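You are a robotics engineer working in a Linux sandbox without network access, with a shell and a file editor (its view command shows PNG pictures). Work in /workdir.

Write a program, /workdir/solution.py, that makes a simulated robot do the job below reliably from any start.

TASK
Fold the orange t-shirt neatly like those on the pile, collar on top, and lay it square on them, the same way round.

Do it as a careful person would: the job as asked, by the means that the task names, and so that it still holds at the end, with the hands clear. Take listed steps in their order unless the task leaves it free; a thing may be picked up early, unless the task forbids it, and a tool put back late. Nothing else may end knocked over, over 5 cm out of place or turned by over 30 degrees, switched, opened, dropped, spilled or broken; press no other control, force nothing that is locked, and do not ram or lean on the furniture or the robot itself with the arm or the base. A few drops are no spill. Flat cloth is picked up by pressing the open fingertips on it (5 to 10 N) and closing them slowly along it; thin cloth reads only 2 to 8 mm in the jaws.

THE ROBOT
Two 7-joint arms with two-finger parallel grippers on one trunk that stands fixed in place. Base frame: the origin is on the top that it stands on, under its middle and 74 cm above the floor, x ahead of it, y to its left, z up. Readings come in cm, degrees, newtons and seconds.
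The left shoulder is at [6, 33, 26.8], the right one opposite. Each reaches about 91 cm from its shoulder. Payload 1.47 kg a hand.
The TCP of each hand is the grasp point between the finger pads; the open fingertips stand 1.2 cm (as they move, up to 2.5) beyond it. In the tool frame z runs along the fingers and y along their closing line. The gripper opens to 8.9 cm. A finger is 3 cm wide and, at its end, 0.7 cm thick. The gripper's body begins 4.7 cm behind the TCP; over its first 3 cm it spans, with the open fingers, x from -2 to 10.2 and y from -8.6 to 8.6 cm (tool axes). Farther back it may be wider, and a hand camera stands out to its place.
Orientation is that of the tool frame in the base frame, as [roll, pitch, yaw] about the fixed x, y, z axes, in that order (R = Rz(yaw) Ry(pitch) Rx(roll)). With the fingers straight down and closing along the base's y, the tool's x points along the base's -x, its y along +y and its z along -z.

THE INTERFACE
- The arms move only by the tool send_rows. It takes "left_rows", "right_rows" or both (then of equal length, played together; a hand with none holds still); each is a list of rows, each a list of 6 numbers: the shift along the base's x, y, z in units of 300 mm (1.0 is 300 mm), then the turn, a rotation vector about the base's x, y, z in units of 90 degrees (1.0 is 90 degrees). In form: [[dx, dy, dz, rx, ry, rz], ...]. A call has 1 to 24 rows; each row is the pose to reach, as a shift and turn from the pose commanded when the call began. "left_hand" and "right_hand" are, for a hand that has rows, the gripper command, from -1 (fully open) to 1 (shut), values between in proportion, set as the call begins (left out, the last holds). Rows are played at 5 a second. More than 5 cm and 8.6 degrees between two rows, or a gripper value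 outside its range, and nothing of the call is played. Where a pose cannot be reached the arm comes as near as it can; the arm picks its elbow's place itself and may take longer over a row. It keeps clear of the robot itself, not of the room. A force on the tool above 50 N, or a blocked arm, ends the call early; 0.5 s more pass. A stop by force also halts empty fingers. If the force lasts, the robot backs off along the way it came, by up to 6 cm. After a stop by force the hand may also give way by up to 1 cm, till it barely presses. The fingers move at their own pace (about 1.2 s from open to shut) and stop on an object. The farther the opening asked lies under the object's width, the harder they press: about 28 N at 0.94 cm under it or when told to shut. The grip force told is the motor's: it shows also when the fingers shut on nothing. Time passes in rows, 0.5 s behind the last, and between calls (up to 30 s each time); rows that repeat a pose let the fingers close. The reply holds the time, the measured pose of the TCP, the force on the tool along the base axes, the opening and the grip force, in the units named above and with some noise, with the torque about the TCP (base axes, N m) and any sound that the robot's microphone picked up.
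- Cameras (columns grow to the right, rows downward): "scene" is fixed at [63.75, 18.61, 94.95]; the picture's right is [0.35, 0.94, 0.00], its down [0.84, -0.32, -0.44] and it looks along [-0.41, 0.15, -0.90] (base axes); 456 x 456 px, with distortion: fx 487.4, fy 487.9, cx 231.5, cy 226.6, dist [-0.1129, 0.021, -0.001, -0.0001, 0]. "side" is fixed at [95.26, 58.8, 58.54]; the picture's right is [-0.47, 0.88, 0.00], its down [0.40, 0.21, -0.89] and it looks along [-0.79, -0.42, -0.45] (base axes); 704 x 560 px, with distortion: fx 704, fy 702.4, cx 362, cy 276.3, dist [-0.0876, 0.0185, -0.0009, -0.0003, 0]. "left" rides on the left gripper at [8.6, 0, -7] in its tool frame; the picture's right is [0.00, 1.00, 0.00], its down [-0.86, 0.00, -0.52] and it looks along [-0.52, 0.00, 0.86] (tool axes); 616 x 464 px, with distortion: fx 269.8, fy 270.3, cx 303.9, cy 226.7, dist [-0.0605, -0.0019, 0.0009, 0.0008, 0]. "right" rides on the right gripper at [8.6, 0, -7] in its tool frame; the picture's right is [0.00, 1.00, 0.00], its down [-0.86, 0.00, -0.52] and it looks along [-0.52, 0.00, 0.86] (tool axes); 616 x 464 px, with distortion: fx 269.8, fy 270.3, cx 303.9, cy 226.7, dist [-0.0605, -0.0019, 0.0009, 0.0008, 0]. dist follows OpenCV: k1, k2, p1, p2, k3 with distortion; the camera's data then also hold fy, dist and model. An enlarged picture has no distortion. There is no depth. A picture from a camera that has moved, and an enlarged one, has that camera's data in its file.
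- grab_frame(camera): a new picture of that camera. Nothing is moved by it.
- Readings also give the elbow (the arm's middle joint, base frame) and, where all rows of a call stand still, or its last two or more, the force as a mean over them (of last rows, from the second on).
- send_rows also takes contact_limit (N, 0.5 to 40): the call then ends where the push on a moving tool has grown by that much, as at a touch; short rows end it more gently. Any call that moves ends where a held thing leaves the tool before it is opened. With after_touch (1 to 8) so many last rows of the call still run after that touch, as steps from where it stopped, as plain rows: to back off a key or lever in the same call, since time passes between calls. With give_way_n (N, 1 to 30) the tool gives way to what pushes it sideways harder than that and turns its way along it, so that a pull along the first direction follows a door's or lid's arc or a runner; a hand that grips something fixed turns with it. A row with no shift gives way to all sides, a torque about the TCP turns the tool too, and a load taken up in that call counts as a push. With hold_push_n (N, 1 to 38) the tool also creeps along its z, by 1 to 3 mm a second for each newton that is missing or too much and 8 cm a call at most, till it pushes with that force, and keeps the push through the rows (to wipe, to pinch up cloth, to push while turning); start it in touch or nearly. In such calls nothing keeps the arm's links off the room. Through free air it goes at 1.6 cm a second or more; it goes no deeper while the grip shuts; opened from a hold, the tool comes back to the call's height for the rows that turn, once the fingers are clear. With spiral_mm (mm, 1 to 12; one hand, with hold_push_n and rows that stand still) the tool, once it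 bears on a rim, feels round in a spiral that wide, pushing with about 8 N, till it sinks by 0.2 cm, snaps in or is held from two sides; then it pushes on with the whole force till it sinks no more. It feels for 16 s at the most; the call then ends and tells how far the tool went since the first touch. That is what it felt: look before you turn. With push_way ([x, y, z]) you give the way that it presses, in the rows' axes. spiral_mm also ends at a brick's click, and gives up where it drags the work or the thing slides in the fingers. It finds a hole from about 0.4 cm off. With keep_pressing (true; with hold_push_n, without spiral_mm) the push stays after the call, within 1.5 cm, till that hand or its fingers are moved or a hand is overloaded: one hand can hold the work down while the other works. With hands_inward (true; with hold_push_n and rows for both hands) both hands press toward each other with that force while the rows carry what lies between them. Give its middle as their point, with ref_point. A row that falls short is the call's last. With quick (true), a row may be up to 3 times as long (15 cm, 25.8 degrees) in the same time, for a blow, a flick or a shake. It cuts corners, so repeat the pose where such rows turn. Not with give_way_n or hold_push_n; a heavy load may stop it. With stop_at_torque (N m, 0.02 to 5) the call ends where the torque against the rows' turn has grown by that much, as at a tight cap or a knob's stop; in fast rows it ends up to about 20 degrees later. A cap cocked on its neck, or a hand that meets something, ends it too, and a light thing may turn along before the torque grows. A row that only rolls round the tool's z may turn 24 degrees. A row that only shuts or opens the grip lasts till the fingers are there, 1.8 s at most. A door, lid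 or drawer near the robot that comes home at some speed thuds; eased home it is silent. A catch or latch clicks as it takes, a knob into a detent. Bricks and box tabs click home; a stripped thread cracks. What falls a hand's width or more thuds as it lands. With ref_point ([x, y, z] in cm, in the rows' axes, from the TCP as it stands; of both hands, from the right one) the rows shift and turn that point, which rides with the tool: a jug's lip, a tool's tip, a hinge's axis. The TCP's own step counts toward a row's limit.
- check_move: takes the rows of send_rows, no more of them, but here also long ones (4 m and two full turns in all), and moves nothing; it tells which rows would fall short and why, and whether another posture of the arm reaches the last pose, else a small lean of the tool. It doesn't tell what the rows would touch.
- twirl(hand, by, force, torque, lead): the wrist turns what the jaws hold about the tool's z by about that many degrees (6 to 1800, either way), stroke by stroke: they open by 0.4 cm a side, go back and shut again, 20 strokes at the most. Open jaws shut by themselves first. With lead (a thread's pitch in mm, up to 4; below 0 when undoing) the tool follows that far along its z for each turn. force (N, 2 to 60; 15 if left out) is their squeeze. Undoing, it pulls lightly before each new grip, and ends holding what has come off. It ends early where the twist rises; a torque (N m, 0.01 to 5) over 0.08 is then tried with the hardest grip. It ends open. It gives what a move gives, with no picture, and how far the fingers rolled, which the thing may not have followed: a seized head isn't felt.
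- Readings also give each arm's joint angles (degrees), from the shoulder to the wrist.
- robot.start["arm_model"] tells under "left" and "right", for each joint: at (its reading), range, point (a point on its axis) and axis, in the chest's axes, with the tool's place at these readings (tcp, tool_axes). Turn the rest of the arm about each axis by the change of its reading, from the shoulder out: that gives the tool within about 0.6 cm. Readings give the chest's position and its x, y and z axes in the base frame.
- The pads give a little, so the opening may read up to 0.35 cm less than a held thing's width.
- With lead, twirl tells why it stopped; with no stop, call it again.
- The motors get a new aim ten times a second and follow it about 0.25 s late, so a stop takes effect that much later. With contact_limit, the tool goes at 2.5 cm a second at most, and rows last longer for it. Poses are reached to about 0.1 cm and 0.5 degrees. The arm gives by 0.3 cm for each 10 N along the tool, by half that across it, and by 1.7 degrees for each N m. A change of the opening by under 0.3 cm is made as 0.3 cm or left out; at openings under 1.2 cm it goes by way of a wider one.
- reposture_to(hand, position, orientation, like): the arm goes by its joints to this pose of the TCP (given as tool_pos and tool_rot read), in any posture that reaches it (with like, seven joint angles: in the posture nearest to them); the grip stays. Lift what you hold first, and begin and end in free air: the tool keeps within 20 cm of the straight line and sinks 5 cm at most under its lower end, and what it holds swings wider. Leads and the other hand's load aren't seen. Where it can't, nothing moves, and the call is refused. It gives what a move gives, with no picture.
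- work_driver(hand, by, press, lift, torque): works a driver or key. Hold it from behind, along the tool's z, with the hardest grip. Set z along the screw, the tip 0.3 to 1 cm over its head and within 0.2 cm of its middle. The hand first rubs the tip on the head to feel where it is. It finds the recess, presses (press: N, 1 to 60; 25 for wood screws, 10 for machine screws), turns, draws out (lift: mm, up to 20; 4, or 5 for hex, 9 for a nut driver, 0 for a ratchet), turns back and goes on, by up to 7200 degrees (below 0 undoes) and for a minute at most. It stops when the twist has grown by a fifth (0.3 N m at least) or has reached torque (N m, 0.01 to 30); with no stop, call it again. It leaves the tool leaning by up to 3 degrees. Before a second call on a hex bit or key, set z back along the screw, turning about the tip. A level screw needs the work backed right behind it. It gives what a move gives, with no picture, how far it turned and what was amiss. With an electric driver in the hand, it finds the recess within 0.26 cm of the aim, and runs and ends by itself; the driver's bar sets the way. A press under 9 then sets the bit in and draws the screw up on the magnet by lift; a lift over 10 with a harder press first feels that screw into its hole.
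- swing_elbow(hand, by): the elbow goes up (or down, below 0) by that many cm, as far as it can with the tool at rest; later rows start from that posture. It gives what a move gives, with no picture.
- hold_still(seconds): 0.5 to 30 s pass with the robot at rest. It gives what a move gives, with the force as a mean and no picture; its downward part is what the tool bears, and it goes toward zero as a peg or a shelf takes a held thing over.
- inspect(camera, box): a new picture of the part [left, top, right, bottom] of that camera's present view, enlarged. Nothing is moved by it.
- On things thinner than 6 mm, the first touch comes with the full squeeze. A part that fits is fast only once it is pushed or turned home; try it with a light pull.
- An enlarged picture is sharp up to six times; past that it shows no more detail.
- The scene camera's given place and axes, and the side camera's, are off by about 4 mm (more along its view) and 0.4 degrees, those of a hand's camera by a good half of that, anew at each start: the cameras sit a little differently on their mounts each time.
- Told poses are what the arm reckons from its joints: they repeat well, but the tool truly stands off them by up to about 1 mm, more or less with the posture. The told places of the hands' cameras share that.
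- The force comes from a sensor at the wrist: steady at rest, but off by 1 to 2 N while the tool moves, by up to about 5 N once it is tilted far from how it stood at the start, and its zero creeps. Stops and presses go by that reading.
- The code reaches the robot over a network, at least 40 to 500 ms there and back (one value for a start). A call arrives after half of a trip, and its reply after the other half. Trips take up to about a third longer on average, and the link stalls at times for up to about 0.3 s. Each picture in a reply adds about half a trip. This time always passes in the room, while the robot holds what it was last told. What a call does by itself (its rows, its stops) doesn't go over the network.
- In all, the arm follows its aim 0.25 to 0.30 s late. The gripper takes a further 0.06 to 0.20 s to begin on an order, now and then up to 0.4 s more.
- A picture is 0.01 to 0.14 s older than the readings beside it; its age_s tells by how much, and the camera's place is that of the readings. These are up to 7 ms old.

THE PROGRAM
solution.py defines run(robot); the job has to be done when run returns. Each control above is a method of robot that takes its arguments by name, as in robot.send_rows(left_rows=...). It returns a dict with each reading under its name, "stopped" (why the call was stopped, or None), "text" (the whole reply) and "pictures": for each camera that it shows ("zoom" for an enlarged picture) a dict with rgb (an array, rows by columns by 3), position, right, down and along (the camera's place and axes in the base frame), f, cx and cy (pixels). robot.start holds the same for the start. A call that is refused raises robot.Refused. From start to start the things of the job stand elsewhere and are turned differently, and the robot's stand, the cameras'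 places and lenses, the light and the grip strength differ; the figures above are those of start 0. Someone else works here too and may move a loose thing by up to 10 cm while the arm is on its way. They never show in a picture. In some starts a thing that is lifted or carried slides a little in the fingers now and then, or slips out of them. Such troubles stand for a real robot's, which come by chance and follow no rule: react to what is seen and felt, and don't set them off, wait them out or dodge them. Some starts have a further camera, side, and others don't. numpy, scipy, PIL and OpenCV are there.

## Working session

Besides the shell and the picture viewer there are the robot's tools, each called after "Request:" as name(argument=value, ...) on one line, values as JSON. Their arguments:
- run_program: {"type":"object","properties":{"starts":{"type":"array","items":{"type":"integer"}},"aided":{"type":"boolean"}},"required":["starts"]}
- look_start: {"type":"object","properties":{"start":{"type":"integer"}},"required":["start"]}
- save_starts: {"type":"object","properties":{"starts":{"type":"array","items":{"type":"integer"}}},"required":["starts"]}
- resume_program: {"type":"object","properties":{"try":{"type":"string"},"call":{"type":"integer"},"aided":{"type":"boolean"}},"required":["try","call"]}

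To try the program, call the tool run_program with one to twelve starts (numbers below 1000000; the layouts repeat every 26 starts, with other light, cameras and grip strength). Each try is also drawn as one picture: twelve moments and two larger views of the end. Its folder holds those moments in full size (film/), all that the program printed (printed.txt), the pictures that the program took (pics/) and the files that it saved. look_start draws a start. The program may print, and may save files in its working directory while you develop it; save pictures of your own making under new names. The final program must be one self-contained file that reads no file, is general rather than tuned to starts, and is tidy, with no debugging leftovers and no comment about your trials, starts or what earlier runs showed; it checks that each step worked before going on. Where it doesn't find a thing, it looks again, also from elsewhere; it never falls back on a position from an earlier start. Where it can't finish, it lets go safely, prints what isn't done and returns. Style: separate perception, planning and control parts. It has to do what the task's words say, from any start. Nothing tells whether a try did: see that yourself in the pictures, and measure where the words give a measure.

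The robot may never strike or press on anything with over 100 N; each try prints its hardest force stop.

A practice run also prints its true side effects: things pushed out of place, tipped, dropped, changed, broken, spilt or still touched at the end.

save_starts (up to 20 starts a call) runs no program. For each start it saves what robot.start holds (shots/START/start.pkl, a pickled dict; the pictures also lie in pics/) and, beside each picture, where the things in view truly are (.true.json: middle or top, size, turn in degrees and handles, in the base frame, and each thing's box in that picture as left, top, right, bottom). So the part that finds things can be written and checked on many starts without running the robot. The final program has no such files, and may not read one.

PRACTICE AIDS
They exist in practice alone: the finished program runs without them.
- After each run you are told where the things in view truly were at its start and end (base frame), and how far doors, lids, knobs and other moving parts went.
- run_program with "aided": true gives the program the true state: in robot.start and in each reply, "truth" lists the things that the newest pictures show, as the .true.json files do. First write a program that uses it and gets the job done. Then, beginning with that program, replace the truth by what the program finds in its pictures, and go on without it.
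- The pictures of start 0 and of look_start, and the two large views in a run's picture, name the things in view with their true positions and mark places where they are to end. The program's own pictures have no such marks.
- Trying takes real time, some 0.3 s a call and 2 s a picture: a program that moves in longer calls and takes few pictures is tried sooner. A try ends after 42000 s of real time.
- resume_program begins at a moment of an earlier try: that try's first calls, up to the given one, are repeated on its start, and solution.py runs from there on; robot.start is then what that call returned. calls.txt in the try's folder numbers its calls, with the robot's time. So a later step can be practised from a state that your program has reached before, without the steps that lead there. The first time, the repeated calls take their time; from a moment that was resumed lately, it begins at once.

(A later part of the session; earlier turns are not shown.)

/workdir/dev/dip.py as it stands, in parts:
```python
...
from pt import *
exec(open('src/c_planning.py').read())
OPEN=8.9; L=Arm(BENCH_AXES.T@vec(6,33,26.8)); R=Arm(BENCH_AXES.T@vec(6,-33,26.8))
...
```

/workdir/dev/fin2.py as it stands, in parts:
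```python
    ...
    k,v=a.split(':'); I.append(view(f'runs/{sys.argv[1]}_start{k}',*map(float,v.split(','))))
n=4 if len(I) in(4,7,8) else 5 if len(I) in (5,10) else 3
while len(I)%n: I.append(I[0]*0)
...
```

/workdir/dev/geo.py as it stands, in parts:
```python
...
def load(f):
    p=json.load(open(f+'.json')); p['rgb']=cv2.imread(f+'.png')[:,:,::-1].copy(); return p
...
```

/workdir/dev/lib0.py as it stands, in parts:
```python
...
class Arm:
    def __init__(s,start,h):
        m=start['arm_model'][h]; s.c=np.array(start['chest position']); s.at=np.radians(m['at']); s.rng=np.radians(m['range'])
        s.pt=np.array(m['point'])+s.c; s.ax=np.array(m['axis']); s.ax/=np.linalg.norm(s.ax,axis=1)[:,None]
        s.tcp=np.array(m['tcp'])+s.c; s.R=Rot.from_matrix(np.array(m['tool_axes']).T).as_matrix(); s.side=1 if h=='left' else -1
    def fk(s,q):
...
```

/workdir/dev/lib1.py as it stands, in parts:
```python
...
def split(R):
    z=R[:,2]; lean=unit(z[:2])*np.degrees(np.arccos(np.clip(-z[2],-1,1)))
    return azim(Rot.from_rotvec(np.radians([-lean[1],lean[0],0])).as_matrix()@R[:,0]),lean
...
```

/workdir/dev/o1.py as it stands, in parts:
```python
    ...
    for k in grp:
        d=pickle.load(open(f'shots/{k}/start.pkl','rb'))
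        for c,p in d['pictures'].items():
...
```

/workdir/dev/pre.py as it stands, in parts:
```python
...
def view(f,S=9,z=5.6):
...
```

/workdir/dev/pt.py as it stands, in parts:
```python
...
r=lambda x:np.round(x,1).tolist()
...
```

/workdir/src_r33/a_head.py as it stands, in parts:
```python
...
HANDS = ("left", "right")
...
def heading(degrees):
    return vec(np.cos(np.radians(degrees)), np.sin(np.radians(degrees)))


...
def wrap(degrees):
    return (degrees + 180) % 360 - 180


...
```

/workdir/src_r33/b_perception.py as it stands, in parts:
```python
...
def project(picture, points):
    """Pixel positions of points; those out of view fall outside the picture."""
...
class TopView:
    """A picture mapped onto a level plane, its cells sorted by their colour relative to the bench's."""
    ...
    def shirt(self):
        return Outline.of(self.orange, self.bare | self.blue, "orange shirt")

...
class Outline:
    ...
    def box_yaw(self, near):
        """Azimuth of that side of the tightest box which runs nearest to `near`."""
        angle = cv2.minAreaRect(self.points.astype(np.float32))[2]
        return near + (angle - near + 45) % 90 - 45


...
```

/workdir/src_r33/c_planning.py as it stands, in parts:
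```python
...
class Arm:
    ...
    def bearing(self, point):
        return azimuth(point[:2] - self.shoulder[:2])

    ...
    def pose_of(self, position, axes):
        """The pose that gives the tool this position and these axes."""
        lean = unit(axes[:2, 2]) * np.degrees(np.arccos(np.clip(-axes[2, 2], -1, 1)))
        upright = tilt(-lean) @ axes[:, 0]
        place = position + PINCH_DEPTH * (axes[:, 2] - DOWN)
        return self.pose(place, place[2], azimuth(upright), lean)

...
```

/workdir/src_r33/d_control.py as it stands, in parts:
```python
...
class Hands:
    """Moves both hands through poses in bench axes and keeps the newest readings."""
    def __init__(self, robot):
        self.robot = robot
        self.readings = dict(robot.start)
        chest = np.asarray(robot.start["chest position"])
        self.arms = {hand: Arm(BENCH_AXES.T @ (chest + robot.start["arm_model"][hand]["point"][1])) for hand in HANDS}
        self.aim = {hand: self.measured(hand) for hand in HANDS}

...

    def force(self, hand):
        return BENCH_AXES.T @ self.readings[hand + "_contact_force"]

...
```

Request:
run_program(starts=[36409,37450,38497,39543,40560,41621,42652,43704,44740,45773,46805,47856])

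```text
start 36409: the program ran to its end; ended at 148 s after 59 calls; force stops 0; side effects: none; picture: runs/033_start36409/film.png
truly, at the start (base frame, cm): orange t-shirt middle [33.9, 18.4, 2.8], its own corners (two of the hem, then the upper outer ends) [[43.8, 18.8, 0.1], [35.3, 26.8, 1.8], [48.7, 16.4, 0.1], [21.7, 8.8, 0.1]], the middle of its top edge [28.7, 33.6, 1.3], 18% lying open; folded t-shirt middle [64.9, 49.1, 2.9], turned 62.0 degrees; folded t-shirt middle [64.0, 50.4, 0.9], turned 59.0 degrees
truly, at the end (base frame, cm): orange t-shirt middle [66.5, 49.4, 5.3], its own corners (two of the hem, then the upper outer ends) [[50.6, 47.7, 4.1], [57.1, 64.1, 4.4], [60.9, 54.0, 4.4], [59.1, 57.8, 6.2]], the middle of its top edge [50.9, 57.7, 4.1], 28% lying open; folded t-shirt middle [65.6, 49.8, 2.9], turned 61.0 degrees; folded t-shirt middle [63.9, 50.0, 0.9], turned 60.0 degrees
The shirt lies folded on the pile.

start 37450: the program ran to its end; ended at 149 s after 61 calls; force stops 0; side effects: none; picture: runs/033_start37450/film.png
truly, at the start (base frame, cm): orange t-shirt middle [40.8, 18.2, 2.8], its own corners (two of the hem, then the upper outer ends) [[50.2, 15.6, 0.1], [44.6, 25.8, 1.8], [54.2, 11.8, 0.1], [26.2, 12.8, 0.1]], the middle of its top edge [40.3, 34.2, 1.3], 18% lying open; folded t-shirt middle [58.6, 56.9, 2.9], turned 66.0 degrees; folded t-shirt middle [58.0, 58.3, 0.9], turned 63.0 degrees
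truly, at the end (base frame, cm): orange t-shirt middle [58.8, 57.2, 5.3], its own corners (two of the hem, then the upper outer ends) [[44.8, 57.0, 4.7], [49.3, 72.0, 4.7], [52.4, 65.6, 4.4], [48.6, 61.3, 5.1]], the middle of its top edge [42.5, 65.4, 4.1], 29% lying open; folded t-shirt middle [58.4, 57.5, 2.9], turned 66.0 degrees; folded t-shirt middle [57.8, 58.8, 0.9], turned 65.0 degrees
The shirt lies folded on the pile.

start 38497: the program ran to its end; ended at 135 s after 57 calls; force stops 0; side effects: none; picture: runs/033_start38497/film.png
truly, at the start (base frame, cm): orange t-shirt middle [36.9, 19.9, 2.8], its own corners (two of the hem, then the upper outer ends) [[46.3, 17.2, 0.1], [40.8, 27.4, 1.8], [50.4, 13.4, 0.1], [22.3, 14.5, 0.1]], the middle of its top edge [36.6, 35.9, 1.3], 18% lying open; folded t-shirt middle [58.1, 55.9, 2.9], turned 33.0 degrees; folded t-shirt middle [57.7, 57.4, 0.9], turned 30.0 degrees
truly, at the end (base frame, cm): orange t-shirt middle [58.7, 53.7, 5.5], its own corners (two of the hem, then the upper outer ends) [[47.7, 60.5, 4.7], [53.6, 69.5, 4.4], [52.9, 58.4, 5.5], [57.4, 62.6, 6.6]], the middle of its top edge [47.4, 67.0, 4.1], 26% lying open; folded t-shirt middle [58.0, 54.9, 2.9], turned 37.0 degrees; folded t-shirt middle [57.6, 56.7, 0.9], turned 35.0 degrees
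The shirt lies folded on the pile.

start 39543: the program ran to its end; ended at 135 s after 60 calls; force stops 0; side effects: none; picture: runs/033_start39543/film.png
truly, at the start (base frame, cm): orange t-shirt middle [31.5, 23.8, 2.8], its own corners (two of the hem, then the upper outer ends) [[41.3, 23.2, 0.1], [33.7, 32.0, 1.8], [46.0, 20.4, 0.1], [18.4, 15.5, 0.1]], the middle of its top edge [27.8, 39.4, 1.3], 18% lying open; folded t-shirt middle [63.4, 50.4, 2.9], turned 34.0 degrees; folded t-shirt middle [63.0, 52.0, 0.9], turned 31.0 degrees
truly, at the end (base frame, cm): orange t-shirt middle [64.3, 48.0, 5.5], its own corners (two of the hem, then the upper outer ends) [[51.1, 54.6, 5.5], [62.0, 63.6, 4.4], [61.6, 55.9, 4.7], [56.6, 55.6, 6.0]], the middle of its top edge [53.7, 62.1, 4.1], 27% lying open; folded t-shirt middle [62.8, 49.6, 2.9], turned 37.0 degrees; folded t-shirt middle [61.9, 51.2, 0.9], turned 36.0 degrees
The shirt lies folded on the pile.

start 40560: the program ran to its end; ended at 120 s after 58 calls; force stops 0; side effects: none; picture: runs/033_start40560/film.png
truly, at the start (base frame, cm): orange t-shirt middle [34.5, 21.6, 2.8], its own corners (two of the hem, then the upper outer ends) [[44.0, 19.1, 0.1], [38.3, 29.2, 1.8], [48.1, 15.4, 0.1], [20.0, 16.0, 0.1]], the middle of its top edge [33.9, 37.6, 1.3], 18% lying open; folded t-shirt middle [63.4, 52.5, 2.9], turned 47.0 degrees; folded t-shirt middle [62.5, 54.2, 0.9], turned 44.0 degrees
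truly, at the end (base frame, cm): orange t-shirt middle [64.2, 51.1, 5.4], its own corners (two of the hem, then the upper outer ends) [[50.2, 53.6, 5.3], [56.2, 62.0, 5.6], [61.2, 59.5, 4.8], [58.6, 58.7, 6.7]], the middle of its top edge [49.9, 61.2, 4.1], 27% lying open; folded t-shirt middle [62.7, 52.1, 2.9], turned 50.0 degrees; folded t-shirt middle [61.3, 53.0, 0.9], turned 48.0 degrees
The shirt lies folded on the pile.

start 41621: the program ran to its end; ended at 122 s after 60 calls; force stops 0; side effects: none; picture: runs/033_start41621/film.png
truly, at the start (base frame, cm): orange t-shirt middle [33.7, 19.7, 2.8], its own corners (two of the hem, then the upper outer ends) [[43.3, 21.6, 0.1], [33.7, 28.1, 1.8], [48.6, 20.1, 0.1], [23.2, 8.1, 0.1]], the middle of its top edge [26.0, 33.7, 1.3], 18% lying open; folded t-shirt middle [64.5, 46.6, 2.9], turned 51.0 degrees; folded t-shirt middle [63.3, 47.7, 0.9], turned 48.0 degrees
truly, at the end (base frame, cm): orange t-shirt middle [65.6, 45.8, 5.4], its own corners (two of the hem, then the upper outer ends) [[52.4, 50.4, 5.5], [59.4, 61.8, 4.3], [60.4, 51.6, 4.6], [58.9, 55.0, 5.2]], the middle of its top edge [51.5, 56.4, 4.1], 27% lying open; folded t-shirt middle [64.5, 45.9, 2.9], turned 51.0 degrees; folded t-shirt middle [62.6, 46.4, 0.9], turned 49.0 degrees
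The shirt lies folded on the pile.

start 42652: the program ran to its end; ended at 7 s after 6 calls; force stops 0; side effects: none; picture: runs/033_start42652/film.png
truly, at the start (base frame, cm): orange t-shirt middle [20.7, 0.4, 2.8], its own corners (two of the hem, then the upper outer ends) [[30.4, 1.1, 0.1], [21.8, 8.8, 1.8], [35.5, -1.1, 0.1], [8.7, -9.6, 0.1]], the middle of its top edge [14.9, 15.4, 1.3], 18% lying open; folded t-shirt middle [43.8, 27.2, 2.9], turned 48.0 degrees; folded t-shirt middle [42.9, 28.7, 0.9], turned 46.0 degrees
truly, at the end (base frame, cm): orange t-shirt middle [20.7, 0.4, 2.8], its own corners (two of the hem, then the upper outer ends) [[30.4, 1.1, 0.1], [21.8, 8.8, 1.8], [35.5, -1.1, 0.1], [8.7, -9.6, 0.1]], the middle of its top edge [14.9, 15.4, 1.3], 18% lying open; folded t-shirt middle [43.8, 27.2, 2.9], turned 48.0 degrees; folded t-shirt middle [42.9, 28.7, 0.9], turned 46.0 degrees
Not done: the shirt is not folded on the pile; a move ended early (out of reach)

start 43704: the program ran to its end; ended at 142 s after 70 calls; force stops 0; side effects: none; picture: runs/033_start43704/film.png
truly, at the start (base frame, cm): orange t-shirt middle [38.6, 23.2, 2.8], its own corners (two of the hem, then the upper outer ends) [[48.3, 24.8, 0.1], [38.9, 31.7, 1.8], [53.5, 23.0, 0.1], [27.7, 12.1, 0.1]], the middle of its top edge [31.4, 37.5, 1.3], 18% lying open; folded t-shirt middle [63.3, 46.0, 2.9], turned 41.0 degrees; folded t-shirt middle [63.1, 48.1, 0.9], turned 38.0 degrees
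truly, at the end (base frame, cm): orange t-shirt middle [64.4, 44.7, 5.5], its own corners (two of the hem, then the upper outer ends) [[51.6, 50.3, 5.0], [57.8, 58.0, 4.4], [63.6, 54.7, 6.1], [62.1, 54.4, 7.0]], the middle of its top edge [51.3, 57.3, 4.1], 26% lying open; folded t-shirt middle [63.2, 45.3, 2.9], turned 44.0 degrees; folded t-shirt middle [62.3, 47.0, 0.9], turned 43.0 degrees
The shirt lies folded on the pile.

start 44740: the program ran to its end; ended at 165 s after 70 calls; force stops 0; side effects: none; picture: runs/033_start44740/film.png
truly, at the start (base frame, cm): orange t-shirt middle [31.6, 28.6, 2.8], its own corners (two of the hem, then the upper outer ends) [[41.0, 31.5, 0.1], [30.8, 37.1, 1.8], [46.4, 30.4, 0.1], [22.3, 16.2, 0.1]], the middle of its top edge [22.6, 41.8, 1.3], 18% lying open; folded t-shirt middle [62.8, 43.9, 2.9], turned 54.0 degrees; folded t-shirt middle [61.4, 44.8, 0.9], turned 51.0 degrees
truly, at the end (base frame, cm): orange t-shirt middle [64.0, 42.1, 5.4], its own corners (two of the hem, then the upper outer ends) [[50.5, 45.3, 4.8], [56.8, 55.5, 4.4], [59.4, 49.3, 4.5], [55.8, 49.9, 6.4]], the middle of its top edge [49.2, 51.6, 4.1], 27% lying open; folded t-shirt middle [62.9, 43.5, 2.9], turned 55.0 degrees; folded t-shirt middle [61.3, 44.1, 0.9], turned 53.0 degrees
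The shirt lies folded on the pile.

start 45773: the program ran to its end; ended at 132 s after 64 calls; force stops 0; side effects: none; picture: runs/033_start45773/film.png
truly, at the start (base frame, cm): orange t-shirt middle [32.2, 28.9, 2.8], its own corners (two of the hem, then the upper outer ends) [[41.9, 30.5, 0.1], [32.6, 37.4, 1.8], [47.2, 28.7, 0.1], [21.3, 17.9, 0.1]], the middle of its top edge [25.2, 43.3, 1.3], 18% lying open; folded t-shirt middle [55.8, 53.5, 2.9], turned 59.0 degrees; folded t-shirt middle [54.7, 54.5, 0.9], turned 56.0 degrees
truly, at the end (base frame, cm): orange t-shirt middle [56.9, 52.2, 5.5], its own corners (two of the hem, then the upper outer ends) [[45.2, 55.8, 4.9], [49.5, 63.5, 4.9], [49.1, 57.5, 5.1], [46.4, 56.4, 6.2]], the middle of its top edge [40.5, 60.5, 4.1], 28% lying open; folded t-shirt middle [55.9, 53.4, 2.9], turned 60.0 degrees; folded t-shirt middle [54.7, 54.3, 0.9], turned 58.0 degrees
The shirt lies folded on the pile.

start 46805: the program ran to its end; ended at 116 s after 57 calls; force stops 0; side effects: none; picture: runs/033_start46805/film.png
truly, at the start (base frame, cm): orange t-shirt middle [34.0, 15.5, 2.8], its own corners (two of the hem, then the upper outer ends) [[43.0, 11.5, 0.1], [39.0, 22.4, 1.8], [46.4, 7.2, 0.1], [18.8, 12.3, 0.1]], the middle of its top edge [36.0, 31.4, 1.3], 18% lying open; folded t-shirt middle [57.4, 43.3, 2.9], turned 53.0 degrees; folded t-shirt middle [56.1, 44.2, 0.9], turned 50.0 degrees
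truly, at the end (base frame, cm): orange t-shirt middle [59.3, 42.4, 5.3], its own corners (two of the hem, then the upper outer ends) [[44.4, 44.8, 5.3], [51.2, 54.5, 5.3], [54.2, 49.4, 4.7], [50.6, 49.1, 5.0]], the middle of its top edge [45.1, 53.8, 4.1], 28% lying open; folded t-shirt middle [57.9, 42.8, 2.9], turned 54.0 degrees; folded t-shirt middle [56.3, 43.4, 0.9], turned 52.0 degrees
The shirt lies folded on the pile.

start 47856: the program ran to its end; ended at 162 s after 61 calls; force stops 0; side effects: none; picture: runs/033_start47856/film.png
truly, at the start (base frame, cm): orange t-shirt middle [35.5, 18.3, 2.8], its own corners (two of the hem, then the upper outer ends) [[44.7, 15.0, 0.1], [39.9, 25.6, 1.8], [48.4, 11.0, 0.1], [20.5, 13.9, 0.1]], the middle of its top edge [36.1, 34.3, 1.3], 18% lying open; folded t-shirt middle [62.7, 48.5, 2.9], turned 35.0 degrees; folded t-shirt middle [62.4, 50.2, 0.9], turned 32.0 degrees
truly, at the end (base frame, cm): orange t-shirt middle [64.2, 46.2, 5.5], its own corners (two of the hem, then the upper outer ends) [[51.7, 52.8, 5.1], [61.6, 59.7, 4.6], [60.6, 52.8, 4.4], [62.4, 56.9, 6.7]], the middle of its top edge [52.8, 60.0, 4.1], 26% lying open; folded t-shirt middle [63.0, 47.4, 2.9], turned 38.0 degrees; folded t-shirt middle [62.6, 49.4, 0.9], turned 37.0 degrees
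The shirt lies folded on the pile.
```

```bash
cd /workdir; sed -i 's/^n=4 if len(I) in(4,7,8) else/n=4 if len(I) in(4,7,8,11,12) else/' dev/fin2.py; python3 dev/fin2.py 033 36409:65.6,49.8,61 37450:58.4,57.5,66 38497:58.0,54.9,37 39543:62.8,49.6,37 40560:62.7,52.1,50 41621:64.5,45.9,51 43704:63.2,45.3,44 44740:62.9,43.5,55 45773:55.9,53.4,60 46805:57.9,42.8,54 47856:63.0,47.4,38; cat runs/033_start42652/calls.txt; ls runs/033_start42652/pics; cat runs/033_start42652/pics/000_left.json runs/033_start42652/pics/000_right.json
```

```text
runs/033_start36409 overhangs collar,fold,near,far [1.1, 0.1, 0.8, 0.9]
runs/033_start37450 overhangs collar,fold,near,far [2.1, -0.3, 1.1, 1.4]
runs/033_start38497 overhangs collar,fold,near,far [0.1, 0.5, 0.6, -0.2]
runs/033_start39543 overhangs collar,fold,near,far [-0.9, 2.1, -0.6, 1.6]
runs/033_start40560 overhangs collar,fold,near,far [-0.5, 0.9, 0.8, 0.3]
runs/033_start41621 overhangs collar,fold,near,far [0.1, 0.1, -0.2, 1.5]
runs/033_start43704 overhangs collar,fold,near,far [0.2, 0.6, -0.2, -0.2]
runs/033_start44740 overhangs collar,fold,near,far [-0.6, 1.1, 1.5, -0.2]
runs/033_start45773 overhangs collar,fold,near,far [0.1, 1.2, 1.2, 0.7]
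runs/033_start46805 overhangs collar,fold,near,far [0.9, 1.0, 0.3, 1.6]
runs/033_start47856 overhangs collar,fold,near,far [0.2, 0.9, 0.6, -0.0]
1 1.9 s send_rows
2 2.8 s send_rows
3 3.6 s send_rows
4 4.4 s send_rows
5 6.5 s send_rows
6 7.3 s send_rows
000_left.json
000_left.png
000_right.json
000_right.png
000_scene.json
000_scene.png
000_side.json
000_side.png
{"position": [43.35, 35.3, 33.65], "right": [-0.0013, 1.0, 0.0003], "down": [0.8555, 0.0009, 0.5178], "along": [0.5178, 0.0009, -0.8555], "f": 269.8, "cx": 303.9, "cy": 226.7, "fy": 270.3, "dist": [-0.0605, -0.0019, 0.0009, 0.0008, 0], "model": "radial", "age_s": 0.033}{"position": [37.32, -6.37, 33.98], "right": [-0.0015, 1.0, -0.0012], "down": [0.8565, 0.0019, 0.5162], "along": [0.5162, -0.0002, -0.8565], "f": 269.8, "cx": 303.9, "cy": 226.7, "fy": 270.3, "dist": [-0.0605, -0.0019, 0.0009, 0.0008, 0], "model": "radial", "age_s": 0.053}
```

View /workdir/out/a.png

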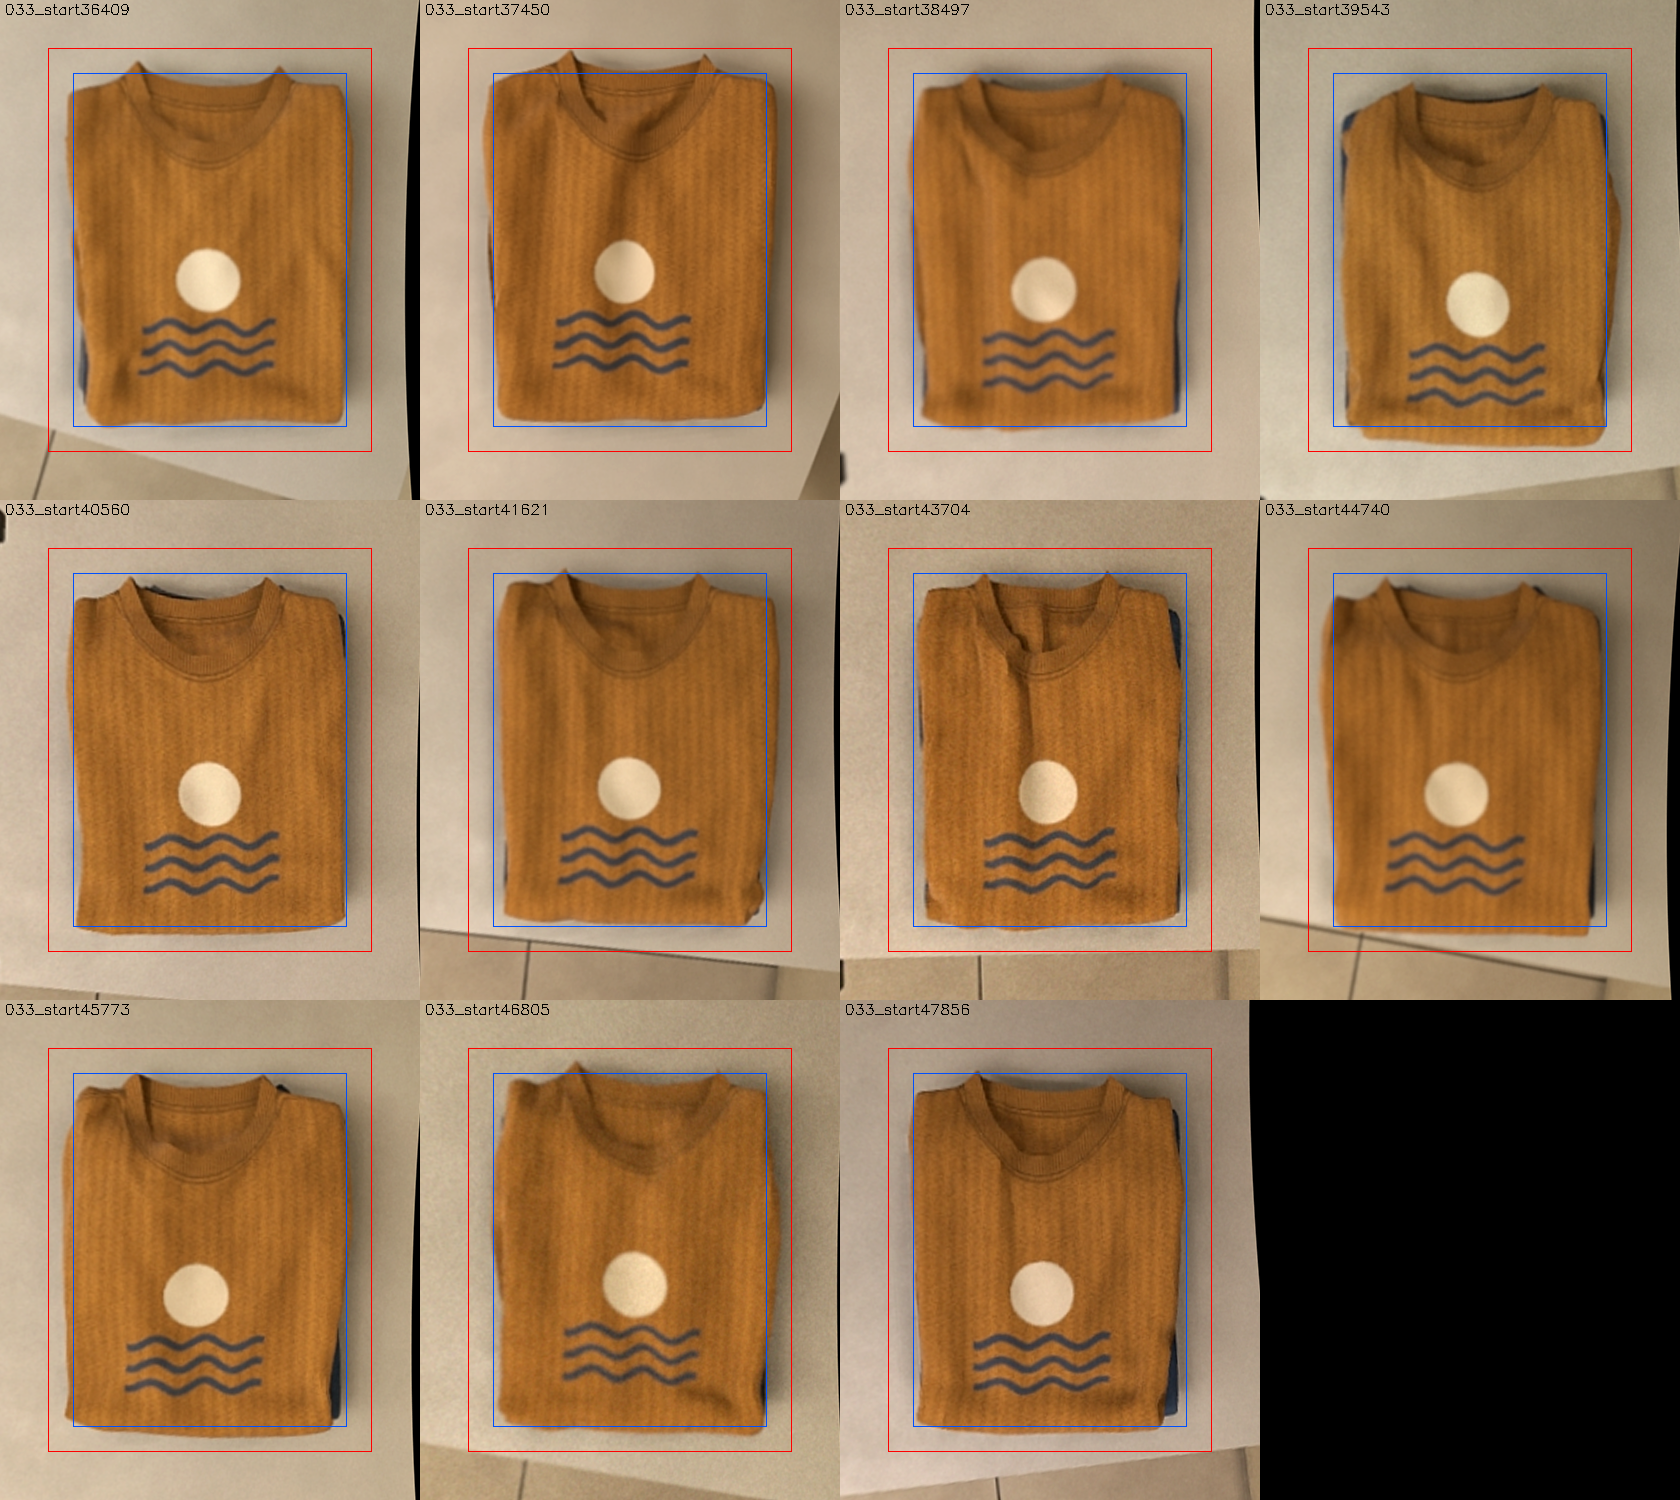

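View /workdir/runs/033_start42652/film.png

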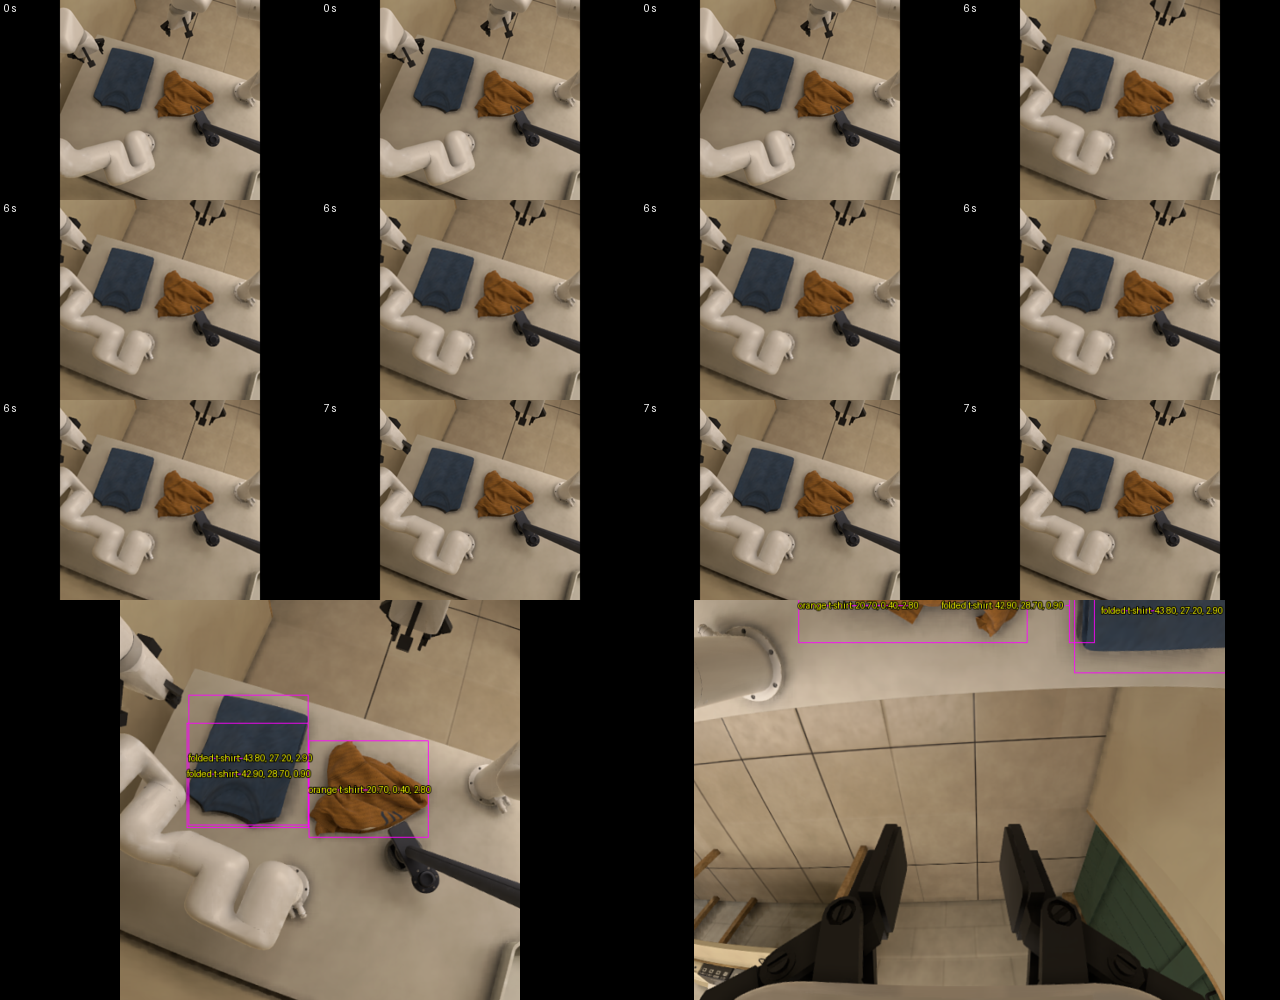

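Request:
save_starts(starts=[42652,13012,2092,24442,1042,2602])

```text
shots/42652: start.pkl, pics/000_scene.true.json, pics/000_right.true.json, pics/000_left.true.json, pics/000_side.true.json
shots/13012: start.pkl, pics/000_scene.true.json, pics/000_right.true.json, pics/000_left.true.json, pics/000_side.true.json
shots/2092: start.pkl, pics/000_scene.true.json, pics/000_right.true.json, pics/000_left.true.json, pics/000_side.true.json
shots/24442: start.pkl, pics/000_scene.true.json, pics/000_right.true.json, pics/000_left.true.json, pics/000_side.true.json
shots/1042: start.pkl, pics/000_scene.true.json, pics/000_right.true.json, pics/000_left.true.json, pics/000_side.true.json
shots/2602: start.pkl, pics/000_scene.true.json, pics/000_right.true.json, pics/000_left.true.json, pics/000_side.true.json
```

```bash
cd /workdir; cat > dev/st0.py <<'E'
import sys,pickle; sys.path.insert(0,'dev')
from pt import *
exec(open('src/c_planning.py').read()+open('src/d_control.py').read())
class Rb: pass
for f in sorted(glob.glob('shots/*/start.pkl'),key=lambda f:int(f.split('/')[1])):
    R=Rb(); R.start=pickle.load(open(f,'rb')); H=Hands(R); o=f.split('/')[1].rjust(6)
    for h in HANDS:
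        a=H.aim[h]; o+=f" | {r(a[:3])} yaw-bearing {a[3]-H.arms[h].bearing(a):.0f} J {np.round(R.start[h+'_joint angles']).astype(int).tolist()}".replace(', ',',')
    print(o)
print([R.start['arm_model'][h]['range'] for h in HANDS])
E
python3 dev/st0.py
```

```text
     0 | [-10.0,63.3,36.7] yaw-bearing 149 J [-56,-22,20,115,8,86,142] | [31.5,34.0,33.3] yaw-bearing 139 J [32,11,10,86,-2,83,-138]
     1 | [-12.8,65.0,36.7] yaw-bearing 144 J [-45,-19,8,113,2,86,142] | [24.6,30.4,30.9] yaw-bearing 132 J [44,3,4,100,0,77,-131]
     2 | [9.2,45.4,31.2] yaw-bearing -167 J [47,-32,-26,129,-14,81,-153] | [30.9,24.1,30.7] yaw-bearing 139 J [34,-9,6,114,1,75,-140]
     3 | [-5.8,57.1,35.7] yaw-bearing 159 J [-55,-33,24,123,13,88,145] | [23.9,31.0,32.2] yaw-bearing 131 J [47,4,3,96,0,79,-131]
     4 | [-1.4,60.4,36.6] yaw-bearing 163 J [-58,-24,32,114,13,88,151] | [26.3,38.1,26.6] yaw-bearing 134 J [43,19,4,86,-1,75,-133]
     5 | [-4.3,64.7,28.4] yaw-bearing 157 J [-56,-17,29,123,9,72,149] | [29.3,35.8,25.9] yaw-bearing 137 J [35,15,9,94,-2,72,-135]
     6 | [-2.4,65.3,34.4] yaw-bearing 159 J [-55,-15,29,111,7,82,152] | [23.5,31.3,29.1] yaw-bearing 130 J [45,5,5,100,0,74,-130]
     7 | [-8.0,56.1,36.3] yaw-bearing 156 J [-54,-36,20,124,12,90,143] | [30.5,34.7,31.1] yaw-bearing 138 J [34,12,9,88,-2,80,-137]
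     8 | [-10.1,58.7,35.6] yaw-bearing 151 J [-57,-32,20,123,11,87,140] | [34.0,36.9,29.3] yaw-bearing 142 J [26,18,16,84,-5,79,-138]
     9 | [-6.9,63.7,27.0] yaw-bearing 154 J [-50,-20,20,129,7,70,147] | [24.4,30.7,29.8] yaw-bearing 131 J [45,4,4,101,0,75,-131]
    10 | [-4.1,63.9,26.8] yaw-bearing 157 J [-44,-17,19,127,6,69,152] | [32.2,33.2,35.6] yaw-bearing 140 J [29,10,13,84,-2,86,-138]
    11 | [-4.7,53.7,36.5] yaw-bearing 164 J [-55,-39,25,124,16,92,146] | [22.7,31.8,36.5] yaw-bearing 130 J [45,8,6,86,-1,87,-129]
    12 | [13.2,59.0,25.9] yaw-bearing -179 J [98,-48,-73,114,-45,86,-144] | [42.3,33.9,27.1] yaw-bearing 151 J [3,16,31,92,-9,74,-145]
    13 | [-5.6,61.7,34.4] yaw-bearing 157 J [-56,-25,26,119,11,83,146] | [24.5,30.6,27.6] yaw-bearing 131 J [42,4,6,104,0,72,-131]
    14 | [-8.9,63.4,29.0] yaw-bearing 151 J [-43,-21,12,127,4,74,147] | [32.1,33.4,36.7] yaw-bearing 140 J [32,11,9,81,-2,88,-139]
    15 | [-11.7,63.0,33.7] yaw-bearing 147 J [-60,-25,21,121,9,82,138] | [22.5,32.0,31.3] yaw-bearing 129 J [46,7,4,95,-1,79,-129]
    16 | [-9.6,63.4,28.8] yaw-bearing 150 J [-45,-22,13,128,5,73,145] | [31.4,34.0,27.7] yaw-bearing 139 J [32,11,10,96,-2,74,-138]
    17 | [-1.1,58.7,28.3] yaw-bearing 165 J [-52,-27,30,130,14,74,152] | [26.8,37.7,27.7] yaw-bearing 134 J [42,18,4,86,-1,76,-134]
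    18 | [-8.5,60.5,32.8] yaw-bearing 153 J [-60,-29,25,125,12,82,141] | [23.5,31.3,36.5] yaw-bearing 130 J [44,6,6,87,-1,87,-130]
    19 | [-7.5,64.2,28.6] yaw-bearing 153 J [-59,-21,28,126,10,73,144] | [26.4,38.0,27.5] yaw-bearing 134 J [42,19,5,85,-2,76,-133]
    20 | [-1.1,61.5,34.1] yaw-bearing 163 J [-51,-21,28,117,10,82,154] | [32.2,33.3,33.8] yaw-bearing 140 J [29,10,12,87,-2,83,-139]
    21 | [-8.9,65.3,34.4] yaw-bearing 150 J [-60,-19,25,115,8,82,143] | [22.5,32.0,33.8] yaw-bearing 129 J [46,7,6,90,-1,83,-129]
    22 | [-7.8,63.6,27.0] yaw-bearing 152 J [-39,-20,10,129,4,70,149] | [31.9,33.6,32.0] yaw-bearing 139 J [32,10,9,90,-2,80,-138]
    23 | [-2.0,54.6,36.7] yaw-bearing 167 J [-54,-36,28,121,16,91,150] | [23.2,31.5,30.6] yaw-bearing 130 J [46,6,4,97,0,77,-130]
    24 | [-13.2,62.6,36.7] yaw-bearing 144 J [-53,-24,14,117,6,87,139] | [31.2,34.2,26.3] yaw-bearing 139 J [32,12,10,97,-3,72,-137]
    25 | [-13.6,64.3,36.7] yaw-bearing 144 J [-55,-21,15,114,5,86,138] | [23.9,30.9,32.1] yaw-bearing 131 J [43,4,6,96,0,79,-131]
    26 | [-8.9,63.5,34.4] yaw-bearing 151 J [-58,-23,23,118,9,83,142] | [23.7,31.2,31.5] yaw-bearing 131 J [45,5,5,97,0,78,-130]
    27 | [-8.3,59.1,32.1] yaw-bearing 154 J [-57,-32,23,128,12,82,142] | [32.0,33.4,26.8] yaw-bearing 140 J [29,10,12,99,-2,72,-138]
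  1042 | [10.5,58.9,26.8] yaw-bearing 178 J [-76,-25,65,119,23,74,159] | [31.5,23.2,32.0] yaw-bearing 140 J [40,-11,-1,113,0,77,-140]
  2092 | [6.3,46.0,30.5] yaw-bearing -171 J [45,-38,-27,133,-16,82,-154] | [31.4,23.5,31.1] yaw-bearing 140 J [34,-10,5,114,1,76,-141]
  2602 | [11.2,44.9,29.0] yaw-bearing -165 J [48,-29,-26,131,-13,76,-152] | [40.4,30.7,34.6] yaw-bearing 149 J [19,8,13,89,-2,84,-148]
 13012 | [7.3,38.4,36.1] yaw-bearing -157 J [64,-43,-26,127,-17,93,-136] | [31.2,23.6,29.1] yaw-bearing 140 J [36,-10,4,117,1,73,-140]
 24442 | [6.5,38.6,36.7] yaw-bearing -158 J [63,-44,-25,126,-17,95,-137] | [32.7,21.5,30.7] yaw-bearing 142 J [44,-14,-6,118,-1,75,-141]
 42652 | [11.7,61.6,26.7] yaw-bearing 177 J [96,-48,-74,111,-46,88,-148] | [37.0,27.9,27.0] yaw-bearing 146 J [29,0,4,109,0,70,-146]
[[[-175.0, 175.0], [-116.0, 118.0], [-175.0, 175.0], [-3.0, 181.0], [-175.0, 175.0], [-95.0, 178.0], [-175.0, 175.0]], [[-175.0, 175.0], [-116.0, 118.0], [-175.0, 175.0], [-3.0, 181.0], [-175.0, 175.0], [-95.0, 178.0], [-175.0, 175.0]]]
```

```bash
cd /workdir; python3 - <<'E'
import pickle,numpy as np
for k in (0,42652):
    s=pickle.load(open(f'shots/{k}/start.pkl','rb'))
    for h in('left','right'):
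        m=s['arm_model'][h]; print(k,h,m['at'],m['axis'][6],m['tool_axes'])
def sub(f,a,b):
    s=open(f).read(); assert s.count(a)==1,(f,a); open(f,'w').write(s.replace(a,b))
s=open('src/d_control.py').read()
old=s[s.index('        chest = np.asarray'):s.index('    def force(')]
new='''        chest, models = np.asarray(robot.start["chest position"]), robot.start["arm_model"]
        self.arms = {hand: Arm(BENCH_AXES.T @ (chest + models[hand]["point"][1])) for hand in HANDS}
        self.yaw_per_joint = {hand: -np.dot(models[hand]["axis"][-1], models[hand]["tool_axes"][2]) for hand in HANDS}
        self.aim = {hand: self.measured(hand) for hand in HANDS}

    def measured(self, hand):
        """The hand's pose, with the yaw counted the way round that its last joint is wound."""
        axes = Rotation.from_euler("xyz", self.readings[hand + "_tool_rot"], degrees=True).as_matrix()
        pose = self.arms[hand].pose_of(BENCH_AXES.T @ self.readings[hand + "_tool_pos"], BENCH_AXES.T @ axes)
        wound = self.arms[hand].bearing(pose) + self.yaw_per_joint[hand] * self.readings[hand + "_joint angles"][-1]
        return np.r_[pose[:3], wound + wrap(pose[3] - wound), pose[4:]]

'''
sub('src/d_control.py',old,new)
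E
python3 dev/st0.py | cut -c1-150 | sed -n '1p;3p;13p;29,34p'; for k in 43704 44740; do tail -22 runs/033_start$k/calls.txt | awk '{printf "%s:%s ", $1, substr($4,1,1)}'; echo; ls runs/033_start$k/pics/*.png | tail -6 | xargs -n1 basename | tr '\n' ' '; echo; done
```

```text
0 left [-56.41, -22.4, 20.11, 114.61, 7.6, 86.46, 141.83] [-0.0023, -0.0006, 1.0] [[-1.0, 0.0001, -0.0023], [0.0001, 1.0, 0.0006], [0.0023, 0.0006, -1.0]]
0 right [32.32, 10.91, 9.63, 86.49, -1.8, 82.77, -137.8] [-0.0006, 0.0002, -1.0] [[-1.0, 0.0033, 0.0006], [0.0033, 1.0, 0.0002], [-0.0006, 0.0002, -1.0]]
42652 left [96.45, -48.22, -73.81, 110.78, -45.84, 87.54, -147.48] [-0.0013, -0.0003, 1.0] [[-1.0, -0.0008, -0.0013], [-0.0008, 1.0, 0.0003], [0.0013, 0.0003, -1.0]]
42652 right [29.36, 0.47, 4.4, 109.35, -0.08, 70.25, -146.28] [-0.0006, -0.0013, -1.0] [[-1.0, -0.0012, 0.0006], [-0.0012, 1.0, -0.0013], [-0.0006, -0.0013, -1.0]]
     0 | [-10.0,63.3,36.7] yaw-bearing 149 J [-56,-22,20,115,8,86,142] | [31.5,34.0,33.3] yaw-bearing 139 J [32,11,10,86,-2,83,-138]
     2 | [9.2,45.4,31.2] yaw-bearing -167 J [47,-32,-26,129,-14,81,-153] | [30.9,24.1,30.7] yaw-bearing 139 J [34,-9,6,114,1,75,-140]
    12 | [13.2,59.0,25.9] yaw-bearing -179 J [98,-48,-73,114,-45,86,-144] | [42.3,33.9,27.1] yaw-bearing 151 J [3,16,31,92,-9,74,-145]
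  1042 | [10.5,58.9,26.8] yaw-bearing 178 J [-76,-25,65,119,23,74,159] | [31.5,23.2,32.0] yaw-bearing 140 J [40,-11,-1,113,0,77,-140]
  2092 | [6.3,46.0,30.5] yaw-bearing -171 J [45,-38,-27,133,-16,82,-154] | [31.4,23.5,31.1] yaw-bearing 140 J [34,-10,5,114,1,76,-141]
  2602 | [11.2,44.9,29.0] yaw-bearing -165 J [48,-29,-26,131,-13,76,-152] | [40.4,30.7,34.6] yaw-bearing 149 J [19,8,13,89,-2,84,-148]
 13012 | [7.3,38.4,36.1] yaw-bearing -157 J [64,-43,-26,127,-17,93,-136] | [31.2,23.6,29.1] yaw-bearing 140 J [36,-10,4,117,1,73,-140]
 24442 | [6.5,38.6,36.7] yaw-bearing -158 J [63,-44,-25,126,-17,95,-137] | [32.7,21.5,30.7] yaw-bearing 142 J [44,-14,-6,118,-1,75,-141]
 42652 | [11.7,61.6,26.7] yaw-bearing -183 J [96,-48,-74,111,-46,88,-148] | [37.0,27.9,27.0] yaw-bearing 146 J [29,0,4,109,0,70,-146]
49:s 50:g 51:s 52:s 53:s 54:s 55:s 56:g 57:s 58:s 59:s 60:g 61:s 62:s 63:s 64:g 65:s 66:s 67:s 68:s 69:s 70:g 
055_right.png 064_right.png 072_left.png 077_left.png 082_left.png 089_left.png 
49:g 50:s 51:s 52:s 53:s 54:s 55:s 56:g 57:s 58:s 59:s 60:g 61:s 62:s 63:s 64:g 65:s 66:s 67:s 68:s 69:s 70:g 
057_right.png 067_right.png 076_left.png 081_left.png 086_left.png 093_left.png 
```

```bash
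cd /workdir; cat > dev/after.py <<'E'
# the strip, then every look at the folded shirt, one row for each try: after.py round starts...
import sys; sys.path.insert(0,'dev')
exec(open('dev/pre.py').read().split('A=[];B=[]')[0])
def strip(f,S=9):
    p=geo.load(f[:-4]); o=TopView(p,1).shirt(); yaw=o.box_yaw(90); a,c=o.points@heading(yaw),o.points@heading(yaw+90)
    ctr=heading(yaw)*(a.min()+17.6)+heading(yaw+90)*(c.max()+c.min())/2
    a,c=np.meshgrid(np.arange(-22,22,1/S),np.arange(-17.5,17.5,1/S),indexing='ij'); pts=ctr+a[...,None]*heading(yaw)+c[...,None]*heading(yaw+90)
    col,row=project(p,np.concatenate([pts,np.full(a.shape+(1,),1.)],-1)); im=cv2.remap(p['rgb'],col,row,cv2.INTER_CUBIC)
    return np.clip(im.astype(float)*215/np.percentile(im[...,0],97),0,255).astype(np.uint8)[:,:,::-1].copy()
R=[]
for k in sys.argv[2:]:
    fs=sorted(glob.glob(f'runs/{sys.argv[1]}_start{k}/pics/*.png')); i=max(n for n,f in enumerate(fs) if 'right' in f)
    R.append([strip(fs[i])]+[view(f) for f in fs[i+2:]])
n=max(map(len,R)); cv2.imwrite('out/a.png',np.vstack([np.hstack(x+[x[0]*0]*(n-len(x))) for x in R]))
E
python3 dev/after.py 033 43704 44740 39543
```

```text
(no output)
```

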